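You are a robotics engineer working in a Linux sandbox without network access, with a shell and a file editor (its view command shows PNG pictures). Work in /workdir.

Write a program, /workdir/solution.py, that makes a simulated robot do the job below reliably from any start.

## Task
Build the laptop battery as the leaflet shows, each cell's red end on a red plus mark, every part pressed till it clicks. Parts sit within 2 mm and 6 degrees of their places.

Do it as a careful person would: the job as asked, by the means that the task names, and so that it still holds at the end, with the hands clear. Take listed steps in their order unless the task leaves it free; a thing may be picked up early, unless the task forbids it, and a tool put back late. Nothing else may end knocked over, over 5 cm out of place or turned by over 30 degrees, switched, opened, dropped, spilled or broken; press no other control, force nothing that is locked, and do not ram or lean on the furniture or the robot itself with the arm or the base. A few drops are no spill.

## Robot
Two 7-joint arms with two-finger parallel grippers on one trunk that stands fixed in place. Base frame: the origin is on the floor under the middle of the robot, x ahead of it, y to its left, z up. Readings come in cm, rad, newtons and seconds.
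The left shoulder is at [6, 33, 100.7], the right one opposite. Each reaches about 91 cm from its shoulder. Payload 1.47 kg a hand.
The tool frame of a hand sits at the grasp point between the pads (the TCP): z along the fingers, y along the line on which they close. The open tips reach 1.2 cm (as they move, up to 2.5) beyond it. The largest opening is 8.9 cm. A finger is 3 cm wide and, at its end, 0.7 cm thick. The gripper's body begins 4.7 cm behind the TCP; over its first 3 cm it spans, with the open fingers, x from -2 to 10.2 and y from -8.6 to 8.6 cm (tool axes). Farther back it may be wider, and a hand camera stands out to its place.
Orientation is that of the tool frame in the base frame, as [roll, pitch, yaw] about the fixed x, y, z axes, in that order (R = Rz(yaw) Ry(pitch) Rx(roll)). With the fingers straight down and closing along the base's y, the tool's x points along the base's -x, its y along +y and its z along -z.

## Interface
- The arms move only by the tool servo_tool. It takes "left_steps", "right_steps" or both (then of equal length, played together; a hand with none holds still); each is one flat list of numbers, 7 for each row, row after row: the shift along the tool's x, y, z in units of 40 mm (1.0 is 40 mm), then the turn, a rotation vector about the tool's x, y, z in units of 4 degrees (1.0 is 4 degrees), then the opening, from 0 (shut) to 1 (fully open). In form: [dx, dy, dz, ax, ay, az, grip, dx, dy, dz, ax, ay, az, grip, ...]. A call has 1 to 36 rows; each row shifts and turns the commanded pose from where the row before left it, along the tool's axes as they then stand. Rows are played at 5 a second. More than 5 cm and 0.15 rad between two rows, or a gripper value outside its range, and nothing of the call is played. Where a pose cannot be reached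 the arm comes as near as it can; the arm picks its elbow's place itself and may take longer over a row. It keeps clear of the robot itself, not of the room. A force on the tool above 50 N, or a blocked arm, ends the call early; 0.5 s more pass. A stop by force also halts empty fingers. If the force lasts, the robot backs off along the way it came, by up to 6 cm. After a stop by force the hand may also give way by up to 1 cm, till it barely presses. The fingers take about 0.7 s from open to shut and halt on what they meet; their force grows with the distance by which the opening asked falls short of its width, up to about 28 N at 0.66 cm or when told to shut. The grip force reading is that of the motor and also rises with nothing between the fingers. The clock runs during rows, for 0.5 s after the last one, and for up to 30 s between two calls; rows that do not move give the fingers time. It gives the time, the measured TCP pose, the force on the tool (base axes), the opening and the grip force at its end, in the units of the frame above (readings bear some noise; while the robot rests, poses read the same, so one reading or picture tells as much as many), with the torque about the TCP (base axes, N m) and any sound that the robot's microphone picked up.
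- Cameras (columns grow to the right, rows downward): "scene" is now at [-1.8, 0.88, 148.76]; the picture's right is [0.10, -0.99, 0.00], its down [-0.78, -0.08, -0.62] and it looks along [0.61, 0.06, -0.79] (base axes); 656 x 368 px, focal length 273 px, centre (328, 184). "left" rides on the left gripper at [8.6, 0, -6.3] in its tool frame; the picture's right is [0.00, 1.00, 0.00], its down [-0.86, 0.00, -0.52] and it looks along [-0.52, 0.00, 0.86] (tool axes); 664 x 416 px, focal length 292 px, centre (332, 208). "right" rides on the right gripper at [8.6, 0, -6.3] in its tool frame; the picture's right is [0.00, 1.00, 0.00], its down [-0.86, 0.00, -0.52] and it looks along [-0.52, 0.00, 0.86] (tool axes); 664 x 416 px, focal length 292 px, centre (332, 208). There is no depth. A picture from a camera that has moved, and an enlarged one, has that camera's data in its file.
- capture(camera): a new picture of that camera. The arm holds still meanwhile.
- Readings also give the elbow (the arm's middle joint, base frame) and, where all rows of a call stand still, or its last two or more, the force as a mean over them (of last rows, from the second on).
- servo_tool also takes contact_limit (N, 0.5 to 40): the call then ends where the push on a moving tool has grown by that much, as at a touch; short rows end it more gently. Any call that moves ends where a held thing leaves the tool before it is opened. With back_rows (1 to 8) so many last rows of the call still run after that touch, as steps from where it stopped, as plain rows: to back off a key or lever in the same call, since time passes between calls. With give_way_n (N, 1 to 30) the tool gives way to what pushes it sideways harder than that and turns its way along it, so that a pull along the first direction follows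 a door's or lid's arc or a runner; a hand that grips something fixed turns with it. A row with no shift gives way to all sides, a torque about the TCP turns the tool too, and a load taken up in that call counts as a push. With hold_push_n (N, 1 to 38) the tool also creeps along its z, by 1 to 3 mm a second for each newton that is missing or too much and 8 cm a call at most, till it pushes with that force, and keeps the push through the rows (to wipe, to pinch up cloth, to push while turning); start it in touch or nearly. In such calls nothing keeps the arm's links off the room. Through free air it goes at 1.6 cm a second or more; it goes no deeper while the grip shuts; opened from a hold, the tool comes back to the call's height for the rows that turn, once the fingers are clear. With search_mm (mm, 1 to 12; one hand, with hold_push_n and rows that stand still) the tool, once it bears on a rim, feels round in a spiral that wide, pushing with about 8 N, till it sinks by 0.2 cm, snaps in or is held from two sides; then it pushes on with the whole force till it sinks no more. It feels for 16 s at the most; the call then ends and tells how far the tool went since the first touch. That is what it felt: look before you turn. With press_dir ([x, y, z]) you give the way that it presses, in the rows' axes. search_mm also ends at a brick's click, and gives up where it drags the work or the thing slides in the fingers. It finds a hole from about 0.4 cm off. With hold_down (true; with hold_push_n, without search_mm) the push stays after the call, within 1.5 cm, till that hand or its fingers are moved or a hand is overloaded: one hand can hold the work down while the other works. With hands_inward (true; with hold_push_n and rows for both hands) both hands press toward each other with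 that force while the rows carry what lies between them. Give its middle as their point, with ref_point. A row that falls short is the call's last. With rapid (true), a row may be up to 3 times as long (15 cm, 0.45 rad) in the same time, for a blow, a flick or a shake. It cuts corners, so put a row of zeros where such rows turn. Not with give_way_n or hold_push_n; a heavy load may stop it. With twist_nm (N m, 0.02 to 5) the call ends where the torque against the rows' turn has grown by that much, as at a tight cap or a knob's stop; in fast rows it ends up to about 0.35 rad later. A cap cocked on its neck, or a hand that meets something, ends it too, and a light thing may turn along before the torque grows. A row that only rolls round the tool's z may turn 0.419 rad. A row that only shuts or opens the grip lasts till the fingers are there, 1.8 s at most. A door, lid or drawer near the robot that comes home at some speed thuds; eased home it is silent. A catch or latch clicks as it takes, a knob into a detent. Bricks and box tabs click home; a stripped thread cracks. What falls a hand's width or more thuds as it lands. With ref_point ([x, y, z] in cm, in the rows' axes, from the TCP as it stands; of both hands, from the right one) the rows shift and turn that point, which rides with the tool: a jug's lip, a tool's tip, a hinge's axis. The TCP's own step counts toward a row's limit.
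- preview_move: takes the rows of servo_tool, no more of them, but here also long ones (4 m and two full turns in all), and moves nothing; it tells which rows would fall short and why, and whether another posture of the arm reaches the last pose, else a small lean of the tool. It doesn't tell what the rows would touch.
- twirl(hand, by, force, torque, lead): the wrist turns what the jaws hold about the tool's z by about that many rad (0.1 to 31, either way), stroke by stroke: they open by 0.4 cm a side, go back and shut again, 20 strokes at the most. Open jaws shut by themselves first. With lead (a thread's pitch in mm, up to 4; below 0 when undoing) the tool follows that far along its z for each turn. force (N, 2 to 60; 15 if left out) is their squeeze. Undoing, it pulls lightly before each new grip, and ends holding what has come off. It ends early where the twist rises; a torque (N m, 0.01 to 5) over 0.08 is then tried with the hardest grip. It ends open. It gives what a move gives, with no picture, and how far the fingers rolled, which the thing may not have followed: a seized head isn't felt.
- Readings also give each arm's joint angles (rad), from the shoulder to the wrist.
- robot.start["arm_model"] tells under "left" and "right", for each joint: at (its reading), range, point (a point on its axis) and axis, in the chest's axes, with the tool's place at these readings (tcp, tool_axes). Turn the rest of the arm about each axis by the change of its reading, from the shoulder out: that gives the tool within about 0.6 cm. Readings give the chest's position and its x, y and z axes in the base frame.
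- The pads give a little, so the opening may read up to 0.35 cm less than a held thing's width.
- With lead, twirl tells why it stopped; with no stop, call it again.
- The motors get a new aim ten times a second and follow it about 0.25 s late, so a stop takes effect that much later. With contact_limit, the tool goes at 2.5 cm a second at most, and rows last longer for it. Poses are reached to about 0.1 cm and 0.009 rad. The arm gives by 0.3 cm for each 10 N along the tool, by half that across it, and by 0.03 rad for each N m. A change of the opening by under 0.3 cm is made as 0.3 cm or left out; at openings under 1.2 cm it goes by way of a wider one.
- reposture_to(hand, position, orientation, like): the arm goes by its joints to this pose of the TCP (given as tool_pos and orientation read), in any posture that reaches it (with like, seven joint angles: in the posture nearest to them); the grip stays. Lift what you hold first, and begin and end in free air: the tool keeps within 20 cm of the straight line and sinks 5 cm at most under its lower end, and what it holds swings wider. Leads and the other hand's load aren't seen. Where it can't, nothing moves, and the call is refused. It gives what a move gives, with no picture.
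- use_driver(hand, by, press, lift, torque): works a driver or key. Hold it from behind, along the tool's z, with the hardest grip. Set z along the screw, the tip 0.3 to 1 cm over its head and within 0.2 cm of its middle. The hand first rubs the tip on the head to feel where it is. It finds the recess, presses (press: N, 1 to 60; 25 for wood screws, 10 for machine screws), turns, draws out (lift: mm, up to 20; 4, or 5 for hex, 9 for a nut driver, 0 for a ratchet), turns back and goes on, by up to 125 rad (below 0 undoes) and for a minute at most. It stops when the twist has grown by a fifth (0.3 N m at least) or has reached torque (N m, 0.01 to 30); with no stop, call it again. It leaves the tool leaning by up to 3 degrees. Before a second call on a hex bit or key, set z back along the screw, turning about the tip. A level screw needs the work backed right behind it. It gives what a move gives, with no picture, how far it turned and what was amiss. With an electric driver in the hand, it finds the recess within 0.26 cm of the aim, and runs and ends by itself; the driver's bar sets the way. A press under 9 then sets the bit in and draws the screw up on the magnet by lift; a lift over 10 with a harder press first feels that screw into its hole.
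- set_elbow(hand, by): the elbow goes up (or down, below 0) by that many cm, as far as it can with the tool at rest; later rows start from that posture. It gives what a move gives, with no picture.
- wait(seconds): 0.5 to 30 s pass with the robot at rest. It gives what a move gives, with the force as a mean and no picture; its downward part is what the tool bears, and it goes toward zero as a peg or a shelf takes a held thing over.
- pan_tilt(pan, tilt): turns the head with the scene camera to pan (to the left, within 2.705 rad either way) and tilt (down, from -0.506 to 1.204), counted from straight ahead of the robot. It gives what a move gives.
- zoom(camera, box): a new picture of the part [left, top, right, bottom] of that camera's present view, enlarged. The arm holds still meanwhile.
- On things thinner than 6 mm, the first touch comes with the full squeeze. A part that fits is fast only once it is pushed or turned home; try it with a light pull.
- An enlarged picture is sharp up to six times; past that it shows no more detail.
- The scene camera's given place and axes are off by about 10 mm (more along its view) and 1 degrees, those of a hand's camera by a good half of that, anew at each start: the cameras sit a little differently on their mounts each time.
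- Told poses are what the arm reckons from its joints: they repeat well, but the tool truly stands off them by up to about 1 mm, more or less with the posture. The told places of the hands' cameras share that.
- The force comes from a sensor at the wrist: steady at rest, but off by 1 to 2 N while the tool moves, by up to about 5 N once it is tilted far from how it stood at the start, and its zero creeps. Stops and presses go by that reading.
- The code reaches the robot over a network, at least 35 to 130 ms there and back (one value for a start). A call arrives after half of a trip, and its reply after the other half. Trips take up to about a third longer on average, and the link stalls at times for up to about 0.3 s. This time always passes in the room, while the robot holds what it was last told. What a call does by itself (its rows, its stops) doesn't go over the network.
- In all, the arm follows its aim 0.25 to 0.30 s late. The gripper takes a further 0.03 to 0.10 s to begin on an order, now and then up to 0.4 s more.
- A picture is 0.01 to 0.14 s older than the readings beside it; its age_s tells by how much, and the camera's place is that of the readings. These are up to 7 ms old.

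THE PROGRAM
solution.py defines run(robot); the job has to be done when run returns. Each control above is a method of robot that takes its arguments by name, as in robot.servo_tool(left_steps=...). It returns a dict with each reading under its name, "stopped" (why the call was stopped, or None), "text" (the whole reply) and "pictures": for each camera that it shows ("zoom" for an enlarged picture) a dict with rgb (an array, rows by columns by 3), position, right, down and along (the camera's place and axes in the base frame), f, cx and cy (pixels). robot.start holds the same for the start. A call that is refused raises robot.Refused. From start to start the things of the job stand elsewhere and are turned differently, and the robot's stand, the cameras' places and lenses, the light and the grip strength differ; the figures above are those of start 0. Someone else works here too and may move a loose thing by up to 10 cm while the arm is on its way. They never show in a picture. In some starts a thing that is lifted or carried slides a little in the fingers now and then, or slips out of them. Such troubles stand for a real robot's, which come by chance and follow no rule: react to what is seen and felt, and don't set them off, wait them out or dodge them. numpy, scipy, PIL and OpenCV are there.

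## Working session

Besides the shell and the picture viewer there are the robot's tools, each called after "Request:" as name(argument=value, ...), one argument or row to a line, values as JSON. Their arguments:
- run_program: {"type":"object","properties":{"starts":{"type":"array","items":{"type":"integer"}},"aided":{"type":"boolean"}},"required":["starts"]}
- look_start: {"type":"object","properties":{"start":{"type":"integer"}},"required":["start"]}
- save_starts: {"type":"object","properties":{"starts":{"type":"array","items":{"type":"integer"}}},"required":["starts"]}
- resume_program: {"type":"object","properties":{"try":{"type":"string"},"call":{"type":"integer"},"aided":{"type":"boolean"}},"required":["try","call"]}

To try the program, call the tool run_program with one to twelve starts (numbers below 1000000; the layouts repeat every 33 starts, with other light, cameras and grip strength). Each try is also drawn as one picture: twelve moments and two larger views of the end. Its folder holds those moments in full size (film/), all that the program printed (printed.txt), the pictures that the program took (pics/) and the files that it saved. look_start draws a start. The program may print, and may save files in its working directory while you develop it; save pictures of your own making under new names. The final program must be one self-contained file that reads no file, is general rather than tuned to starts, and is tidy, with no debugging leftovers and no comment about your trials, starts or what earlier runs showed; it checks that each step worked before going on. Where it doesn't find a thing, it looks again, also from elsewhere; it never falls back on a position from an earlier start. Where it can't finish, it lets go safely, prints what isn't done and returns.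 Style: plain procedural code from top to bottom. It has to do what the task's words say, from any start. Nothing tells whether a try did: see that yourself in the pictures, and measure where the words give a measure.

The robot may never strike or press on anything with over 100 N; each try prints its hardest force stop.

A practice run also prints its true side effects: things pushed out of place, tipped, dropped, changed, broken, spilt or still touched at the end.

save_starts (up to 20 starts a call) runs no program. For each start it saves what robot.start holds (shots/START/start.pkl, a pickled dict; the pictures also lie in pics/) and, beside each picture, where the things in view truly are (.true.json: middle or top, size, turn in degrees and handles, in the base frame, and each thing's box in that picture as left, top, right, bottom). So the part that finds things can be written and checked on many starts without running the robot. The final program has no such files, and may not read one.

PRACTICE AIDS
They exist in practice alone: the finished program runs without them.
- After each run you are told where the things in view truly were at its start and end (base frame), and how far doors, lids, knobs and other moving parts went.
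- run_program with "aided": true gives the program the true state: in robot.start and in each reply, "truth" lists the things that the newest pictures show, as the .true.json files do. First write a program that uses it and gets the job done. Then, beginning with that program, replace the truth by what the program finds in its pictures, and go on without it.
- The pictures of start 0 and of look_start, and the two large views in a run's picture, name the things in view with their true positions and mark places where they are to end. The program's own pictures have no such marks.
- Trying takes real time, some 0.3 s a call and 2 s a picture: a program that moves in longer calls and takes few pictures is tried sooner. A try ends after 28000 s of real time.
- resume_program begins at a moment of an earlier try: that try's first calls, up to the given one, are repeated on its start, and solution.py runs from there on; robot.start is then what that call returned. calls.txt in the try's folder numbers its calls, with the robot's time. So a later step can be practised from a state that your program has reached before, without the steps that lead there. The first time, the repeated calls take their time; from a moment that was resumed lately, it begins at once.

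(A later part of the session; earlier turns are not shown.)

View /workdir/pics/m.png

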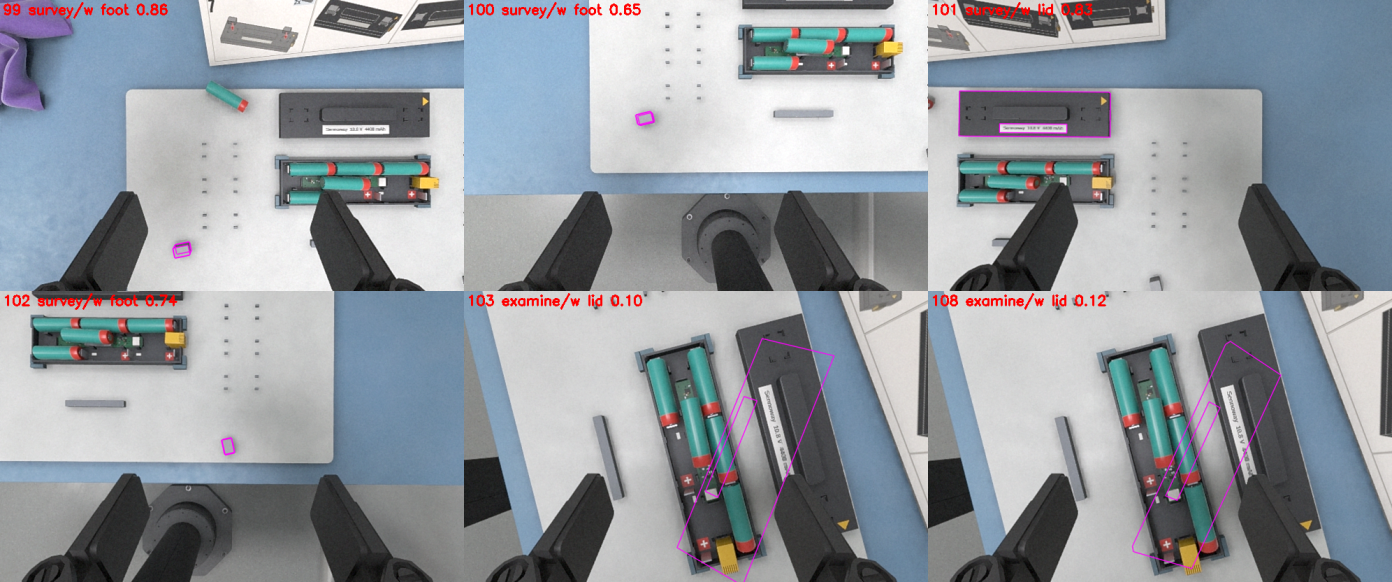

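```bash
cd /workdir && ls && wc -l src/*.py && cat mk.sh && cat src/a_head.py src/b_arm.py src/c_cam.py src/d_travel.py
```

```text
__pycache__
dev
mk.sh
pics
runs
shots
solution.py
src
start0
  127 src/a_head.py
  136 src/b_arm.py
   86 src/c_cam.py
   53 src/collect.py
  103 src/d_travel.py
  144 src/e_cal.py
  142 src/f_see.py
  151 src/g_map.py
  139 src/h_look.py
  174 src/i_plan.py
  294 src/j_act.py
  130 src/z_dev.py
   36 src/z_exp.py
 1715 total
#!/bin/sh
# mk.sh [dev [RESUME [STOP [SPARE]]]]
cd /workdir/src
cat a_head.py b_arm.py c_cam.py d_travel.py e_cal.py f_see.py g_map.py h_look.py i_plan.py j_act.py > ../solution.py
if [ -n "$1" ]; then cat z_dev.py >> ../solution.py; echo "RESUME, STOP, SPARE, DROP, SEED = ${2:-None}, ${3:-99}, ${4:-5}, ${5:-0}, ${6:-0}" >> ../solution.py; fi
python3 -m py_compile ../solution.py && wc -l ../solution.py
"""Builds the laptop battery in the leaflet's order: control board, contact block,
far row of cells, near row of cells, lid, two feet.

Lengths are in cm and poses are 4x4 matrices.  A part's x runs along its length to its
marked end (plug, fins, red cap, triangle) and its z is up.  The tray's frame lies on the
work board under the tray's middle, with x toward the contact block.
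"""
import itertools

import cv2
import numpy as np
from scipy.linalg import block_diag
from scipy.ndimage import correlate1d, gaussian_filter1d, minimum_filter1d
from scipy.optimize import least_squares
from scipy.spatial.transform import Rotation

HANDS = ("left", "right")
FULL_OPENING = 8.88
CAMERA_PITCH = 31.2
ROUGH_BENCH_HEIGHT = 75.0

# The kit, as half sizes.
HALF = {"board": (6.45, 0.8, 0.4), "block": (1.4, 0.8, 0.8), "cell": (3.25, 0.9, 0.9),
        "lid": (11.3, 3.4, 0.65), "foot": (1.2, 0.8, 0.55),
        "tray": (11.3, 3.4, 0.6), "riser": (5.0, 0.45, 0.35)}
RIDGE_HALF, RIDGE_MIDDLE = (5.5, 1.0, 0.45), (0, 0, 1.1)
SHIELD_HALF, SHIELD_MIDDLE, PLATE_LEVEL = (2.0, 0.8, 0.335), (0, 0, 0.065), -0.335
TRAY_FLOOR = 0.3
PLUS_MARKS = np.array([(x + 2.37, y + 0.07, TRAY_FLOOR) for y in (2.1, -2.1) for x in (-6.9, 0.0, 6.9)])

# The middles of the seated parts in the tray's frame, in the leaflet's order.
SEATS = {"board": [(-1.4, 0.0, 0.7)], "block": [(10.5, 0.0, 1.1)],
         "cell": [(x, y, 1.25) for y in (2.1, -2.1) for x in (-6.9, 0.0, 6.9)],
         "lid": [(0.0, 0.0, 1.85)], "foot": [(-8.6, 0.0, 3.05), (8.6, 0.0, 3.05)]}

# Where the fingers may be on a part that goes into its seat: lowest corner, least and most x.
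SEAT_GRIP = {"board": (-0.25, 1.4, 1.4), "block": (0.35, -0.5, 0.5), "cell": (-0.32, -1.0, 0.2),
             "lid": (0.8, -4.0, 4.0), "foot": (-0.1, -0.5, 0.5)}
# Where the long parts are taken: middle, half sizes, and the axes along which the fingers may close.
GRIPS = {"lid": [(RIDGE_MIDDLE, RIDGE_HALF, "y")],
         "board": [((0, 0, 0), (3.0, 0.8, 0.4), "y"), (SHIELD_MIDDLE, SHIELD_HALF, "x")]}
# The sine of the sideways tilt from which the board counts as tipped.
TIPPED = 0.25
# How high over its seat a part rests before it is pressed.
PROUD = {"board": 0.12, "block": 0.12, "cell": 0.57, "lid": 0.12, "foot": 0.12}
HOVER, APPROACH, RELAY_COST = 3.0, 5.0, 3.0
HARDEST_PRESS = 36.0

# The work board and what is fixed on it, in the tray's frame: x from, x to, y from, y to, top.
WORK_BOARD = (-35.0, 35.0, -18.5, 14.5, 0.0)
RISER, RISER_MIDDLE = (-7.0, 3.0, -9.95, -9.05, 0.7), (-2.0, -9.5, 0.35)
STUDS = [(x - 0.3, x + 0.3, y - 0.2, y + 0.2, 0.4)
         for x in (-22.9, -18.1, 18.1, 22.9) for y in (-7.0, -5.1, -1.5, 0.4, 4.0, 5.9)]
TRAY_WALLS = [(-11.3, 11.3, 3.1, 3.4, 1.2), (-11.3, 11.3, -3.4, -3.1, 1.2), (-11.3, -11.0, -3.4, 3.4, 1.2)]
TRAY_HOLDERS = [(x - 1.2, x + 1.2, y - 1.0, y + 1.0, 1.0) for x in (-10.8, 10.8) for y in (-3.1, 3.1)]
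TRAY_POSTS = [(x - 0.3, x + 0.3, y - 0.15, y + 0.15, 1.2) for x in (-9.3, -4.55, -2.4, 2.4, 4.55, 9.3) for y in (-1, 1)]
TRAY_PLATES = [(x - 0.2, x + 0.2, y - 0.6, y + 0.6, 1.6) for x in (-10.4, -3.45, 3.45, 10.4) for y in (-2.1, 2.1)]
FITTINGS = [WORK_BOARD, RISER, *STUDS, (-11.3, 11.3, -3.4, 3.4, TRAY_FLOOR),
            *TRAY_WALLS, *TRAY_HOLDERS, *TRAY_POSTS, *TRAY_PLATES]
TABLE_LEVEL = -0.8
LEAFLET_SLOPE, LEAFLET_HEIGHT = 1.8, 25.0
BENCH, MAP_CELL = (-48.0, 48.0, -22.0, 38.0), 0.1

now = {}        # the newest readings
clicks = []     # the clicks heard from the part in work
arms = {}       # kinematic model of each arm
aim = {}        # commanded tool pose of each hand
jaws = {}       # commanded opening of each hand
mount = {}      # told camera pose in each tool frame
lens = {}       # true camera pose in each told camera frame
white = {}      # colour of the work board in each camera
tray = {}       # tray pose as each hand reckons it
world = {}      # work board frame, leaflet, loose parts and seated parts


# ---------------------------------------------------------------- poses

def pose(position=(0, 0, 0), turn=None):
    result = np.eye(4)
    result[:3, 3] = position
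    if turn is not None:
        result[:3, :3] = turn
    return result


def turned(axes, degrees):
    """A pure turn about the named axes, each taken as the turns before it left them."""
    return pose(turn=Rotation.from_euler(axes.upper(), degrees, degrees=True).as_matrix())


def nudge(six):
    return pose(six[:3], Rotation.from_rotvec(six[3:]).as_matrix())


def inverse(frame):
    return np.linalg.inv(frame)


def apply(frame, points):
    return np.asarray(points, float) @ frame[:3, :3].T + frame[:3, 3]


def raised(frame, by):
    return pose((0, 0, by)) @ frame


def heading(vector):
    return np.degrees(np.arctan2(vector[1], vector[0]))


def angle(a, b):
    return np.degrees(np.arccos(np.clip(np.dot(a, b), -1, 1)))


def tool_turn(yaw, pitch=0.0, roll=0.0):
    """Fingers down with the camera's side toward yaw; a positive pitch lifts that side."""
    return turned("zxy", [yaw, 180 + roll, pitch])


def grid(*axes):
    return np.array(list(itertools.product(*axes)), float)


def corners(half):
    return grid((-1, 1), (-1, 1), (-1, 1)) * half


# ---------------------------------------------------------------- arm kinematics

def load_arms(start):
    chest = pose(start["chest position"], np.array(start["chest axes"]).T)
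    for hand in HANDS:
        model = start["arm_model"][hand]
        axes = np.array(model["axis"]) @ chest[:3, :3].T
        arms[hand] = {"at": np.array(model["at"]), "range": np.array(model["range"]),
                      "point": apply(chest, model["point"]),
                      "axis": axes / np.linalg.norm(axes, axis=1, keepdims=True),
                      "tool": chest @ pose(model["tcp"], np.array(model["tool_axes"]).T)}


def forward(hand, joints):
    """The tool's pose and the Jacobian (turns weighted as 30 cm a radian)."""
    arm = arms[hand]
    turns = Rotation.from_rotvec(arm["axis"] * (joints - arm["at"])[:, None]).as_matrix()
    chain, points, axes = np.eye(4), [], []
    for turn, point, axis in zip(turns, arm["point"], arm["axis"]):
        points.append(apply(chain, point))
        axes.append(chain[:3, :3] @ axis)
        chain = chain @ pose(point - turn @ point, turn)
    tool, axes = chain @ arm["tool"], np.array(axes)
    return tool, np.vstack([np.cross(axes, tool[:3, 3] - points).T, 30 * axes.T])


def posture(hand, goal):
    """Joint angles with the elbow up and room to every limit, or None."""
    arm = arms[hand]
    wrist = apply(goal, (0, 0, -24.7)) - arm["point"][0]
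    if not 22 < np.linalg.norm(wrist) < 73:
        return None
    swing = np.arctan2(wrist[1], wrist[0]) * np.sign(arm["axis"][0][2])
    moving = [0, 1, 3, 4, 5, 6]
    for upper_arm_roll in (0.0, -0.4, 0.4):
        joints = np.array([swing, 0.5, upper_arm_roll, 1.6, 0.0, 1.1, 0.0])
        tool, jacobian = forward(hand, joints)
        joints[6] = np.arctan2(np.cross(tool[:3, 0], goal[:3, 0]) @ jacobian[3:, 6] / 30,
                               tool[:3, 0] @ goal[:3, 0])
        for _ in range(25):
            tool, jacobian = forward(hand, joints)
            twist = Rotation.from_matrix(goal[:3, :3] @ tool[:3, :3].T).as_rotvec()
            error = np.r_[goal[:3, 3] - tool[:3, 3], 30 * twist]
            if np.linalg.norm(error) < 0.02:
                break
            jacobian = jacobian[:, moving]
            step = np.linalg.solve(jacobian.T @ jacobian + 0.5 * np.eye(6), jacobian.T @ error)
            joints[moving] += step * min(1.0, 0.4 / np.abs(step).max())
        else:
            return None
        joints[6] = (joints[6] + np.pi) % (2 * np.pi) - np.pi
        if joints[3] < 0.68:
            return None
        low, high = arm["range"].T
        if np.all((joints > low + 0.15) & (joints < high - 0.15)) and joints[5] > 0.2:
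            return joints
    return None


# ---------------------------------------------------------------- moving

def take_readings(reply):
    now.update(reply)
    heard = str(reply.get("heard"))
    if "snap" in heard or "click" in heard:
        clicks.append(reply["clock"])
    if "pop" in heard:
        clicks.clear()
    return reply


def read_tool(hand):
    turn = Rotation.from_euler("xyz", now[hand + "_orientation"]).as_matrix()
    return pose(now[hand + "_tool_pos"], turn)


def servo(robot, hand, goal, step=1.5, **options):
    """Moves in a straight line from the commanded pose; tells whether it got there."""
    start = aim[hand]
    shift = goal[:3, 3] - start[:3, 3]
    twist = Rotation.from_matrix(start[:3, :3].T @ goal[:3, :3]).as_rotvec()
    count = int(np.clip(np.ceil(max(np.linalg.norm(shift) / step, np.linalg.norm(twist) / 0.07)), 1, 36))
    rows = []
    for row in range(count):
        axes = (start @ nudge(np.r_[0, 0, 0, twist * row / count]))[:3, :3]
        rows += [*(axes.T @ shift / count / 4), *(np.degrees(twist) / count / 4), jaws[hand] / FULL_OPENING]
    reply = take_readings(robot.servo_tool(**{hand + "_steps": [float(v) for v in rows]}, **options))
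    if not reply["stopped"]:
        aim[hand] = goal
        return True
    reached = read_tool(hand)
    part = np.clip((reached[:3, 3] - start[:3, 3]) @ shift / max(shift @ shift, 1e-9), 0, 1)
    aim[hand] = pose(part * shift) @ start @ nudge(np.r_[0, 0, 0, twist * part])
    if np.linalg.norm(aim[hand][:3, 3] - reached[:3, 3]) > 0.3:
        aim[hand] = reached
    return False


def feel(robot, hand, goal, step=0.15):
    """Moves slowly toward the goal; tells whether it touched something on the way."""
    return not servo(robot, hand, goal, step=step, contact_limit=3.5)


def set_jaws(robot, hand, opening):
    jaws[hand] = opening
    servo(robot, hand, aim[hand])


def reposture(robot, hand, goal, joints):
    """Moves by the joints; tells whether it got there."""
    angles = Rotation.from_matrix(goal[:3, :3]).as_euler("xyz")
    try:
        reply = take_readings(robot.reposture_to(hand=hand, position=goal[:3, 3].tolist(),
                                                 orientation=angles.tolist(), like=joints.tolist()))
    except robot.Refused:
        return False
    aim[hand] = read_tool(hand) if reply["stopped"] else goal
    return not reply["stopped"]


def way_through(stops, step):
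    """Postures on the way through these, with no joint turning more than the step between two."""
    return np.vstack([np.linspace(a, b, int(np.abs(a - b).max() / step) + 2)[1:]
                      for a, b in zip(stops, stops[1:])])


def glide(robot, hand, stops):
    """Moves slowly along the way that the joints would take, setting the elbow right where it strays."""
    for joints in way_through(stops, 0.4):
        tool = forward(hand, joints)[0]
        if not servo(robot, hand, tool):
            return False
        strayed = np.abs(now[hand + "_joint angles"] - joints).max() > 0.25
        if strayed and not reposture(robot, hand, tool, joints):
            return False
    return True
# ---------------------------------------------------------------- pictures

def tip_reach(opening):
    """How far the finger tips stand beyond the tool's origin at this opening."""
    return float(np.interp(opening, (0, 1.6, 2.2, 3.1, 4.5, 6.7, 8.9), (2.48, 2.53, 2.53, 2.5, 2.38, 1.96, 1.24)))


def told_camera(picture):
    axes = np.stack([picture["right"], picture["down"], picture["along"]], axis=1)
    return pose(picture["position"], Rotation.from_matrix(axes).as_matrix())


def project(view, points):
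    local = apply(inverse(view["camera"]), points)
    return local[..., :2] / np.maximum(local[..., 2:], 0.5) * view["f"] + view["centre"]


def sample(image, pixels, outside=0):
    pixels = (pixels - 0.5).astype(np.float32)
    return cv2.remap(image, pixels[..., 0], pixels[..., 1], cv2.INTER_LINEAR, borderValue=outside)


def finger_mask(view, opening):
    """1 where the fingers and their links leave the picture free."""
    free = np.ones(view["rgb"].shape[:2], np.uint8)
    tip, gap = tip_reach(opening), opening / 2
    for side in (-1, 1):
        plate = grid((-1.68, 1.68), (gap - 0.08, gap + 0.75), (tip + 0.06, tip - 4.2))
        back = grid((-1.0, 1.0), (gap, gap + 1.4), (tip - 0.8, tip - 4.2))
        links = np.vstack([grid((-1.7, 1.7), (gap - 0.08, gap + 1.7), (tip - 3.9,)),
                           grid((-1.7, 1.7), (0.3, gap + 5.5), (tip - 7.0,))])
        for shape in (plate, back, links):
            pixels = project(view, apply(view["tool"], shape * (1, side, 1)))
            cv2.fillConvexPoly(free, cv2.convexHull(np.round(pixels - 0.5).astype(np.int32)), 0)
    return free


def photograph(robot, hand, points=None):
    """A picture from the hand, enlarged round the given points, with its camera's true pose."""
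    servo(robot, hand, aim[hand])
    whole = robot.start["pictures"][hand]
    if points is None:
        picture = take_readings(robot.capture(camera=hand))["pictures"][hand]
    else:
        size = np.array(whole["rgb"].shape[1::-1], float)
        pixels = project({"camera": aim[hand] @ mount[hand] @ lens[hand], "f": whole["f"],
                          "centre": (whole["cx"], whole["cy"])}, points)
        half = size / 2 * np.clip((np.ptp(pixels, axis=0) / size).max(), 0.2, 0.98)
        middle = np.clip((pixels.min(axis=0) + pixels.max(axis=0)) / 2, half, size - half)
        box = np.r_[middle - half, middle + half].tolist()
        picture = take_readings(robot.zoom(camera=hand, box=box))["pictures"]["zoom"]
    told = told_camera(picture)
    view = {"rgb": picture["rgb"].astype(np.float32) / white[hand], "f": picture["f"],
            "centre": (picture["cx"], picture["cy"]), "told": told, "hand": hand,
            "camera": told @ lens[hand], "tool": told @ inverse(mount[hand])}
    view["free"] = finger_mask(view, now[hand + "_opening"])
    return view


def top_view(view, frame, span, cell):
    """The picture laid out on the frame's xy plane: colours, validity and each pixel's xy."""
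    xs, ys = (np.arange(low + cell / 2, high, cell) for low, high in (span[:2], span[2:]))
    xy = np.stack(np.meshgrid(xs, ys), axis=-1)
    pixels = project(view, apply(frame, np.dstack([xy, np.zeros(xy.shape[:2])])))
    shrink = cell * view["f"] / abs(view["camera"][2, 3] - frame[2, 3])
    image = sample(cv2.GaussianBlur(view["rgb"], (0, 0), max(0.4, 0.4 * shrink)), pixels)
    return image, sample(view["free"].astype(np.float32), pixels) > 0.99, xy


def blobs(mask, cell, least, most):
    """The connected patches of the mask with an area between least and most (cm2)."""
    count, labels, stats, _ = cv2.connectedComponentsWithStats(mask.astype(np.uint8))
    return [labels == k for k in range(1, count) if least < stats[k, cv2.CC_STAT_AREA] * cell ** 2 < most]


def morph(mask, operation, size, cell):
    pixels = 2 * int(size / cell / 2) + 1
    kernel = cv2.getStructuringElement(cv2.MORPH_ELLIPSE, (pixels, pixels))
    return cv2.morphologyEx(mask.astype(np.uint8), operation, kernel) > 0


def is_red(image):
    red, green, blue = np.moveaxis(image, -1, 0)
    return (red > 1.6 * green + 0.03) & (red > 1.6 * blue + 0.03)


def finger_points(opening, width=None):
    """Points on the fingers (tool frame), with the stretch that they cross in closing to the width."""
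    tip, gap = tip_reach(opening), opening / 2
    inner = gap if width is None else width / 2 + 0.1
    ends = grid(np.linspace(-1.6, 1.6, 9), np.linspace(inner, gap + 0.65, 6))
    finger = np.vstack([np.c_[ends, [tip_reach(2 * min(y, gap)) for y in ends[:, 1]]],
                        grid((-1.6, 1.6), (gap, gap + 0.65), tip - np.array([0.5, 1.0, 2.0, 3.0])),
                        grid(np.linspace(-1.0, 1.0, 5), (gap + 1.0, gap + 1.3), (tip - 0.9,))])
    return np.vstack([finger, finger * (1, -1, 1)])


def body_points(opening):
    """Points a little outside the finger links, the gripper's body, the camera and the wrist."""
    tip, gap = tip_reach(opening), opening / 2
    return np.vstack([grid((-2.0, 2.0), (-gap - 2.0, gap + 2.0), (tip - 3.7,)),
                      grid((-2.3, 2.3), (-gap - 6.2, gap + 6.2), (tip - 6.5,)),
                      grid((-2.5, 2.0, 6.5, 10.8), (-4.5, -1.5, 1.5, 4.5), (-4.2,)),
                      grid((-4.5, 11.2), (-5.0, 0.0, 5.0), (-9.0, -13.0)),
                      grid((-6.0, 0.0, 6.0), (-6.0, 0.0, 6.0), (-18.0, -24.0))])


def cargo_points(kind, held):
    steps = [np.linspace(-half, half, int(2 * half) + 2) for half in HALF[kind]]
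    return apply(held, grid(steps[0], steps[1], steps[2][[0, -1]]))


def travel(robot, hand, goal, cargo=np.zeros((0, 3))):
    """Goes by the joints to the goal, on a way that keeps the hand and its load off everything."""
    joints = posture(hand, goal)
    if joints is None:
        return False
    if "bench" not in world:
        return reposture(robot, hand, goal, joints)
    heights = widened(height_map(), 0.5)
    points = np.vstack([finger_points(now[hand + "_opening"]), body_points(now[hand + "_opening"]), cargo])
    start = aim[hand]
    needed = min(0.3, headroom(heights, apply(start, points)).min() - 0.2)
    if headroom(heights, apply(goal, points)).min() < 0.3:
        return False
    routes = [[], [pose(goal[:3, 3], start[:3, :3])]]
    for shift in ((0, 0, 3), (-6, 0, 3), (-6, 0, 9), (-14, 0, 6), (-14, 0, 14)):
        routes += [[pose(shift) @ start], [pose(shift) @ goal], [pose(shift) @ start, pose(shift) @ goal]]
    for route in routes:
        stops = [np.array(now[hand + "_joint angles"]), *(posture(hand, stop) for stop in route), joints]
        if any(stop is None for stop in stops):
            continue
        tools = (forward(hand, angles)[0] for angles in way_through(stops, 0.05))
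        if any(headroom(heights, apply(tool, points)).min() < needed for tool in tools):
            continue
        if len(cargo):
            # A part is carried slowly, so that it stays near if it should fall.
            return glide(robot, hand, stops) and reposture(robot, hand, goal, joints)
        return all(reposture(robot, hand, stop, angles) for stop, angles in zip(route + [goal], stops[1:]))
    return False


def park(robot, hand):
    """Draws the arm back beside the body, first rising where no way is free."""
    side = 1 if hand == "left" else -1
    goal = pose(arms[hand]["point"][0] + (30, 2 * side, -2)) @ tool_turn(0)
    for _ in range(4):
        if np.linalg.norm(aim[hand] - goal) < 0.01 or travel(robot, hand, goal):
            return
        servo(robot, hand, raised(aim[hand], 7))
    raise RuntimeError(f"the {hand} arm cannot be drawn back")


def take_over(robot, hand):
    """Draws the other arm back, so that this one has the bench to itself."""
    park(robot, HANDS[1 - HANDS.index(hand)])
    world["hand"] = hand


def hands_in_turn():
    """Both hands, the one that is over the bench first."""
    return sorted(HANDS, key=lambda hand: hand != world["hand"])


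def span(hand, point):
    return np.linalg.norm((point - arms[hand]["point"][0])[:2])


def look_down(robot, hand, target, height, yaws):
    """Brings the camera straight over the target, with the first yaw that the arm can take."""
    for pitch in (CAMERA_PITCH, 18.0):
        for yaw in yaws:
            turn = tool_turn(yaw, pitch)
            if travel(robot, hand, pose(target + (0, 0, height) - apply(turn, mount[hand][:3, 3])) @ turn):
                return True
    return False


def look_from(robot, hand, target, distance, yaws, pitch=0.0):
    """Points the camera at the target from one of these sides, leaning the hand to reach."""
    outward = heading(target - arms[hand]["point"][0])
    for lean in (0, 8, 16, 24, 32):
        for yaw in yaws:
            turn = turned("zyz", [outward, -lean, -outward]) @ tool_turn(yaw, pitch)
            if travel(robot, hand, pose(target - apply(turn @ mount[hand], (0, 0, distance))) @ turn):
                return True
    return False
```

```bash
cd /workdir && cat src/e_cal.py src/f_see.py
```

```text
# ---------------------------------------------------------------- tray and camera calibration

def spot_tray(view, height):
    """The tray's rough pose from its six red squares, or None."""
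    cell, frame = 0.1, pose((*view["camera"][:2, 3], height + TRAY_FLOOR))
    image, valid, xy = top_view(view, frame, (-35, 35, -35, 35), cell)
    squares = blobs(morph(is_red(image) & valid, cv2.MORPH_CLOSE, 0.4, cell), cell, 0.3, 2.2)
    spots = np.array([xy[square].mean(axis=0) @ (1, 1j) for square in squares])
    marks = PLUS_MARKS[:, :2] @ (1, 1j)
    best, found = 0.0, None
    for first, last in itertools.permutations(spots, 2):
        scale = (last - first) / (marks[2] - marks[0])
        if not 0.8 < abs(scale) < 1.25:
            continue
        origin = first - scale * marks[0]
        matches = np.sum(np.abs((origin + scale * marks)[:, None] - spots).min(axis=1) < 0.7)
        if matches < 5:
            continue
        guess = frame @ pose((origin.real, origin.imag, -TRAY_FLOOR)) @ turned("z", np.degrees(np.angle(scale)))
        ends = apply(guess, grid((13.2 * abs(scale), -8.5 * abs(scale)), (-0.4, 0.4), (TRAY_FLOOR,)))
        shade = sample(view["rgb"], project(view, ends)[None]).mean(axis=(0, 2))
        score = matches + shade[:2].mean() - shade[2:].mean()
        if score > best:
            best, found = score, guess
    return found


def plus_pixels(view, guess):
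    """The middles of the white crosses that show clearly: (mark's number, pixel)."""
    cell = 0.025
    arm = np.abs(np.arange(-0.5 + cell / 2, 0.5, cell))
    bar = (arm[:, None] < 0.36) & (arm[None, :] < 0.085)
    cross = cv2.GaussianBlur((bar | bar.T).astype(np.float32), (0, 0), 1.5)
    found = []
    for number, mark in enumerate(PLUS_MARKS):
        frame = guess @ pose(mark)
        image, valid, _ = top_view(view, frame, (-1.1, 1.1, -1.1, 1.1), cell)
        match = cv2.matchTemplate(np.ascontiguousarray(image[..., 1]), cross, cv2.TM_CCOEFF_NORMED)
        if valid.all() and match.max() > 0.85:
            weight = np.maximum(match - match.max() + 0.05, 0)
            row, column = [(weight * index).sum() / weight.sum() for index in np.indices(match.shape)]
            offset = (np.array([column, row]) - (len(match) - 1) / 2) * cell
            found.append((number, project(view, apply(frame, (*offset, 0)))))
    return found


def solve_camera(hand, sightings, height=None):
    """Fits the camera's mounting error and the tray's pose to the crosses seen."""
    guess = tray[hand]

    def tray_of(values):
        return guess @ nudge(np.r_[values[6:9], 0, 0, values[9]])

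    def misses(values):
        marks = apply(tray_of(values), PLUS_MARKS)
        rows = [0.01 * values[:3], values[3:6]]
        for view, number, pixel in sightings:
            camera = view["told"] @ nudge(values[:6])
            miss = project({**view, "camera": camera}, marks[number]) - pixel
            rows.append(miss * 25 / view["f"])
        if height is not None:
            rows.append([5 * (tray_of(values)[2, 3] - height)])
        return np.concatenate(rows)

    solution = least_squares(misses, np.zeros(10), loss="soft_l1", f_scale=0.05)
    lens[hand], tray[hand] = nudge(solution.x[:6]), tray_of(solution.x)
    return np.median(np.abs(solution.fun))


def find_tray(robot, hand):
    """Looks over the bench ahead until the tray shows."""
    for x, y in ((55, 0), (55, 15), (55, -15), (68, 0), (45, 0)):
        if look_down(robot, hand, np.array([x, y, ROUGH_BENCH_HEIGHT]), 34, (0, 30, -30)):
            view = photograph(robot, hand)
            view["rgb"] /= np.percentile(view["rgb"][view["free"] > 0], 80, axis=0)
            found = spot_tray(view, ROUGH_BENCH_HEIGHT)
            if found is not None:
                return found
    raise RuntimeError("the tray was not found")


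def calibrate(robot, hand):
    """Learns the camera's true mounting, the colour cast and the tray's pose for this hand."""
    along = heading(tray[hand][:3, 0])
    middle = apply(tray[hand], PLUS_MARKS.mean(axis=0))
    sightings, mounts = [], []
    for yaw, pitch, shift in ((90, CAMERA_PITCH, 0), (90, CAMERA_PITCH, 11), (90, CAMERA_PITCH, -11),
                              (180, 5, 0), (-90, 5, 7), (-90, 5, -7), (0, 20, 0)):
        if not look_from(robot, hand, middle + shift * tray[hand][:3, 0], 26, [along + yaw], pitch):
            continue
        view = photograph(robot, hand, apply(tray[hand], corners((15, 6, 0.1))))
        mounts.append(inverse(read_tool(hand)) @ view["told"])
        if not sightings:
            image, valid, xy = top_view(view, tray[hand], (-16, 16, -7, 7), 0.1)
            pale = valid & (image.mean(axis=2) > np.percentile(image.mean(axis=2)[valid], 70))
            colour = np.median(image[pale], axis=0)
            white[hand] = white[hand] * colour
            view["rgb"] /= colour
        guess = spot_tray(view, tray[hand][2, 3])
        if guess is not None and guess[:3, 0] @ tray[hand][:3, 0] > 0.9:
            sightings += [(view, number, pixel) for number, pixel in plus_pixels(view, guess)]
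    if len(sightings) < 14 or solve_camera(hand, sightings) > 0.06:
        raise RuntimeError(f"the {hand} camera could not be calibrated on the tray")
    mean = np.mean(mounts, axis=0)
    mount[hand] = pose(mean[:3, 3], Rotation.from_matrix(mean[:3, :3]).as_matrix())

    # A touch on the tray's floor ties the heights seen to the finger tips.
    set_jaws(robot, hand, 0.0)
    for x in (0.0, 6.9, -6.9):
        for flip in (0, 180):
            floor = raised(tray[hand], TRAY_FLOOR + tip_reach(0)) @ pose((x, 0, 0)) @ tool_turn(flip)
            if travel(robot, hand, raised(floor, 4)):
                servo(robot, hand, raised(floor, 1.2))
                touched = feel(robot, hand, raised(floor, -1.0))
                height = read_tool(hand)[2, 3] - tip_reach(0) - TRAY_FLOOR
                servo(robot, hand, raised(floor, 5))
                if touched and abs(height - tray[hand][2, 3]) < 0.6:
                    solve_camera(hand, sightings, height)
                    set_jaws(robot, hand, FULL_OPENING)
                    return
    raise RuntimeError(f"the {hand} hand did not feel the tray's floor")


def prepare(robot):
    for store in (now, clicks, arms, world):
        store.clear()
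    take_readings(robot.start)
    load_arms(robot.start)
    for hand in HANDS:
        aim[hand], jaws[hand] = read_tool(hand), FULL_OPENING
        mount[hand] = inverse(aim[hand]) @ told_camera(robot.start["pictures"][hand])
        lens[hand], white[hand] = np.eye(4), np.full(3, 160, np.float32)
    for hand in HANDS:
        park(robot, hand)
    tray["left"] = find_tray(robot, "left")
    calibrate(robot, "left")
    park(robot, "left")
    tray["right"] = tray["left"]
    calibrate(robot, "right")
    strips = round((BENCH[1] - BENCH[0]) / MAP_CELL)
    world.update(bench=tray["right"], hand="right", leaflet=np.full(strips, BENCH[3]),
                 loose=[], seated=[], missed=[], laid=[])


# ---------------------------------------------------------------- seeing the parts

def ramp(value, nothing, full):
    return np.clip((value - nothing) / (full - nothing), 0, 1)


def likeness(colour, image):
    """How much each pixel looks like the named surface."""
    red, green, blue = np.log(np.moveaxis(image, -1, 0) + 0.02)
    blueness = blue - (red + green) / 2
    if colour == "teal":
        return ramp(green - red, 0.25, 0.5) * ramp(blue - green, 0.1, 0.03) * ramp(blue - green, -0.16, -0.1)
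    if colour == "green":
        return ramp(green - red, 0.1, 0.25) * ramp(blue - green, -0.05, -0.11)
    if colour == "red":
        return ramp(green - red, -0.35, -0.7)
    if colour == "yellow":
        return ramp(blueness, -0.15, -0.45) * ramp(green - red, -0.55, -0.4)
    if colour == "grey":
        return ramp(blueness, -0.015, 0.04) * ramp(blueness, 0.14, 0.08) * ramp(green, -1.3, -0.7)
    if colour == "dark":
        return ramp(green, 0.0, -1.3) * ramp(blueness, 0.3, 0.14)
    return ramp(green, -1.3, 0.0)


def box(half, middle=(0, 0, 0), rounding=0.0, chamfer=0.0):
    """Points that span a box whose upright edges are rounded and whose others are chamfered."""
    turns = np.radians(np.arange(0, 360, 22.5))
    ring = np.c_[np.cos(turns), np.sin(turns), 0 * turns]
    rims = [corners(np.array(half) - (rounding, rounding, drop))[:, None] + ring * (rounding - chamfer + drop)
            for drop in (0.0, chamfer)]
    return np.unique(np.reshape(rims, (-1, 3)), axis=0) + middle


def barrel(start, end, radius):
    return np.array([(x, radius * np.cos(a), radius * np.sin(a))
                     for x in (start, end) for a in np.radians(np.arange(0, 360, 10))])


# The convex surfaces whose outlines are fitted to the pictures.
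SURFACES = {
    "board": [("green", box((6.44, 0.795, 0.065), (0, 0, PLATE_LEVEL))), ("pale", box((0.47, 0.61, 0.19), (5.7, 0, 0)))],
    "block": [("yellow", box((1.39, 0.79, 0.8), rounding=0.12, chamfer=0.04))],
    "cell": [("teal", barrel(-3.23, 2.24, 0.875)), ("red", barrel(2.24, 3.235, 0.893))],
    "lid": [("dark", box((11.27, 3.39, 0.43), (0, 0, -0.04))), ("pale", box((5.03, 0.66, 0), (0, -2.2, 0.6)))],
    "foot": [("grey", box((1.18, 0.775, 0.535), rounding=0.17)),
             *[("grey", box((1.16, 0.755, 0), (0, 0, z), 0.17)) for z in (0.535, -0.535)]]}

# What tells a part from above: colour, least share of it, x from, x to, y from, y to.
PATTERNS = {
    "lid": [("dark", 0.5, -10.5, 9.5, -1.0, 3.0), ("pale", 0.45, -4.7, 4.7, -2.7, -1.7),
            ("dark", 0.5, -10.5, -5.8, -2.8, -1.5), ("dark", 0.5, 5.8, 10.5, -2.8, -1.5),
            ("yellow", 0.03, 9.4, 11.5, 0.6, 3.4)],
    "board": [("green", 0.25, -6.2, -2.3, -0.6, 0.6), ("green", 0.2, 2.3, 5.0, -0.6, 0.6),
              ("pale", 0.4, 5.3, 6.1, -0.4, 0.4)],
    "cell": [("teal", 0.55, -3.1, 2.0, -0.7, 0.7), ("red", 0.45, 2.3, 3.2, -0.7, 0.7)],
    "block": [("yellow", 0.45, -1.4, 1.4, -0.8, 0.8)],
    "foot": [("grey", 0.5, -1.15, 1.15, -0.75, 0.75)]}


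def outline(view, points):
    """Evenly spread points on the shape's outline in the view, and their outward normals."""
    pixels = project(view, points)
    ring = cv2.convexHull(pixels.astype(np.float32), returnPoints=False)[:, 0]
    ring = np.r_[ring, ring[0]]
    sides = np.diff(pixels[ring], axis=0)
    length = np.r_[0, np.cumsum(np.linalg.norm(sides, axis=1) + 1e-6)]
    count = int(np.clip(np.linalg.norm(np.ptp(points, axis=0)) * 12, 48, 120))
    spots = (np.arange(count) + 0.5) / count * length[-1]
    side = np.searchsorted(length, spots) - 1
    normals = sides[side, ::-1] * (1, -1) / np.diff(length)[side, None]
    return np.stack([np.interp(spots, length, axis) for axis in points[ring].T], axis=1), normals


def find_edges(view, colour, points, reach):
    """Looks across the shape's outline for the surface's edge.  Gives the outline's visible
    points, the plane through the camera in which each one's edge lies, and its clearness."""
    points, normals = outline(view, points)
    local = apply(inverse(view["camera"]), points)
    scale = view["f"] / np.maximum(local[:, 2:], 0.5)
    step = max(0.02, 0.5 / np.median(scale))
    count = int(np.ceil(reach / step))
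    offsets = np.arange(-count - 6, count + 7) * step * scale
    pixels = project(view, points)[:, None] + offsets[..., None] * normals[:, None]
    tangent = (normals[:, ::-1] * (1, -1) * scale * step)[:, None]
    profile = np.mean([sample(view["rgb"], pixels + k * tangent) for k in range(-3, 4)], axis=0)
    free = sample(view["free"], pixels) > 0

    inward = np.r_[np.ones(5), 0, 0, 0, -np.ones(5)] / 5
    contrast = correlate1d(likeness(colour, profile), inward, axis=1)
    slope = gaussian_filter1d(np.log(profile + 0.1), 1.2, axis=1, order=1)
    sharpness = np.linalg.norm(slope, axis=2) + 2 * np.ptp(slope, axis=2)
    if colour == "grey" and reach < 0.3:
        # Shaded grey has no tint, but its edges are crisper than those of shadows.
        step_up = slope.mean(axis=2)
        contrast = np.maximum(contrast, 9 * np.abs(step_up - gaussian_filter1d(step_up, 4, axis=1)))
    score = (sharpness * np.maximum(contrast, 0) * minimum_filter1d(free, 13, axis=1))[:, 6:-6]
    best, rows = score.argmax(axis=1) + 6, np.arange(len(points))
    near = best[:, None] + np.arange(-2, 3)
    peak = sharpness[rows[:, None], near] ** 3 + 1e-12
    found = project(view, points) + normals * ((offsets[rows[:, None], near] * peak).sum(1) / peak.sum(1))[:, None]
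    planes = np.c_[normals, -np.sum(normals * (found - view["centre"]), axis=1) / view["f"]]
    planes = planes / np.linalg.norm(planes, axis=1, keepdims=True) @ view["camera"][:3, :3].T
    planes = np.c_[planes, -planes @ view["camera"][:3, 3]]
    clear = ramp(contrast[rows, best], 0.05, 0.25) * ramp(sharpness[rows, best], 0.01, 0.03) * (score.max(axis=1) > 0)
    visible = free[:, count:count + 13].all(axis=1)
    return points[visible], planes[visible], clear[visible]


def faces(view, frame, points):
    """Whether the surface is turned to the camera; a flat one shows from its outer side only."""
    eye = apply(inverse(frame), view["camera"][:3, 3])
    return np.ptp(points[:, 2]) > 0 or eye[2] * np.sign(points[0, 2]) > 0.3 * np.linalg.norm(eye)


def fit_part(kind, guess, views, slack, reach=0.6, swell=0.001, axes=None):
    """Fits the part's outline to the views.  The slack says how far the pose may leave the
    guess along and about its own or the given axes (cm, degrees), the swell how far blur may
    shift all edges outward.  Gives the pose and the share of the outline that lies on an edge."""
    turn = np.eye(3) if axes is None else axes[:3, :3].T @ guess[:3, :3]
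    springs = np.diag(0.1 / np.r_[slack[:3], np.radians(slack[3:]), swell]) @ block_diag(turn, turn, 1)
    stiffness = springs.T @ springs
    change, share = np.zeros(7), 0.0
    for width in np.r_[reach, np.geomspace(reach, 0.12, 5)]:
        frame = guess @ nudge(change[:6])
        found = [find_edges(view, colour, apply(frame, points), width)
                 for view in views for colour, points in SURFACES[kind] if faces(view, frame, points)]
        points, planes, clear = (np.concatenate(column) for column in zip(*found))
        if clear.sum() < 8:
            share = 0.0
            continue
        misses = np.sum(points * planes[:, :3], axis=1) + planes[:, 3] + change[6]
        turning = np.cross(points - frame[:3, 3], planes[:, :3])
        slopes = np.c_[planes[:, :3] @ guess[:3, :3], turning @ guess[:3, :3], np.ones(len(points))]
        step = np.zeros(7)
        for spread in width * np.array([0.6, 0.4, 0.25, 0.25]):
            weights = clear / (1 + ((misses + slopes @ step) / spread) ** 2) ** 2
            step = -np.linalg.solve(slopes.T * weights @ slopes + stiffness,
                                    slopes.T * weights @ misses + stiffness @ change)
        change += step
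        share = np.mean(clear * np.exp(-((misses + slopes @ step) / 0.08) ** 2))
    return guess @ nudge(change[:6]), share
```

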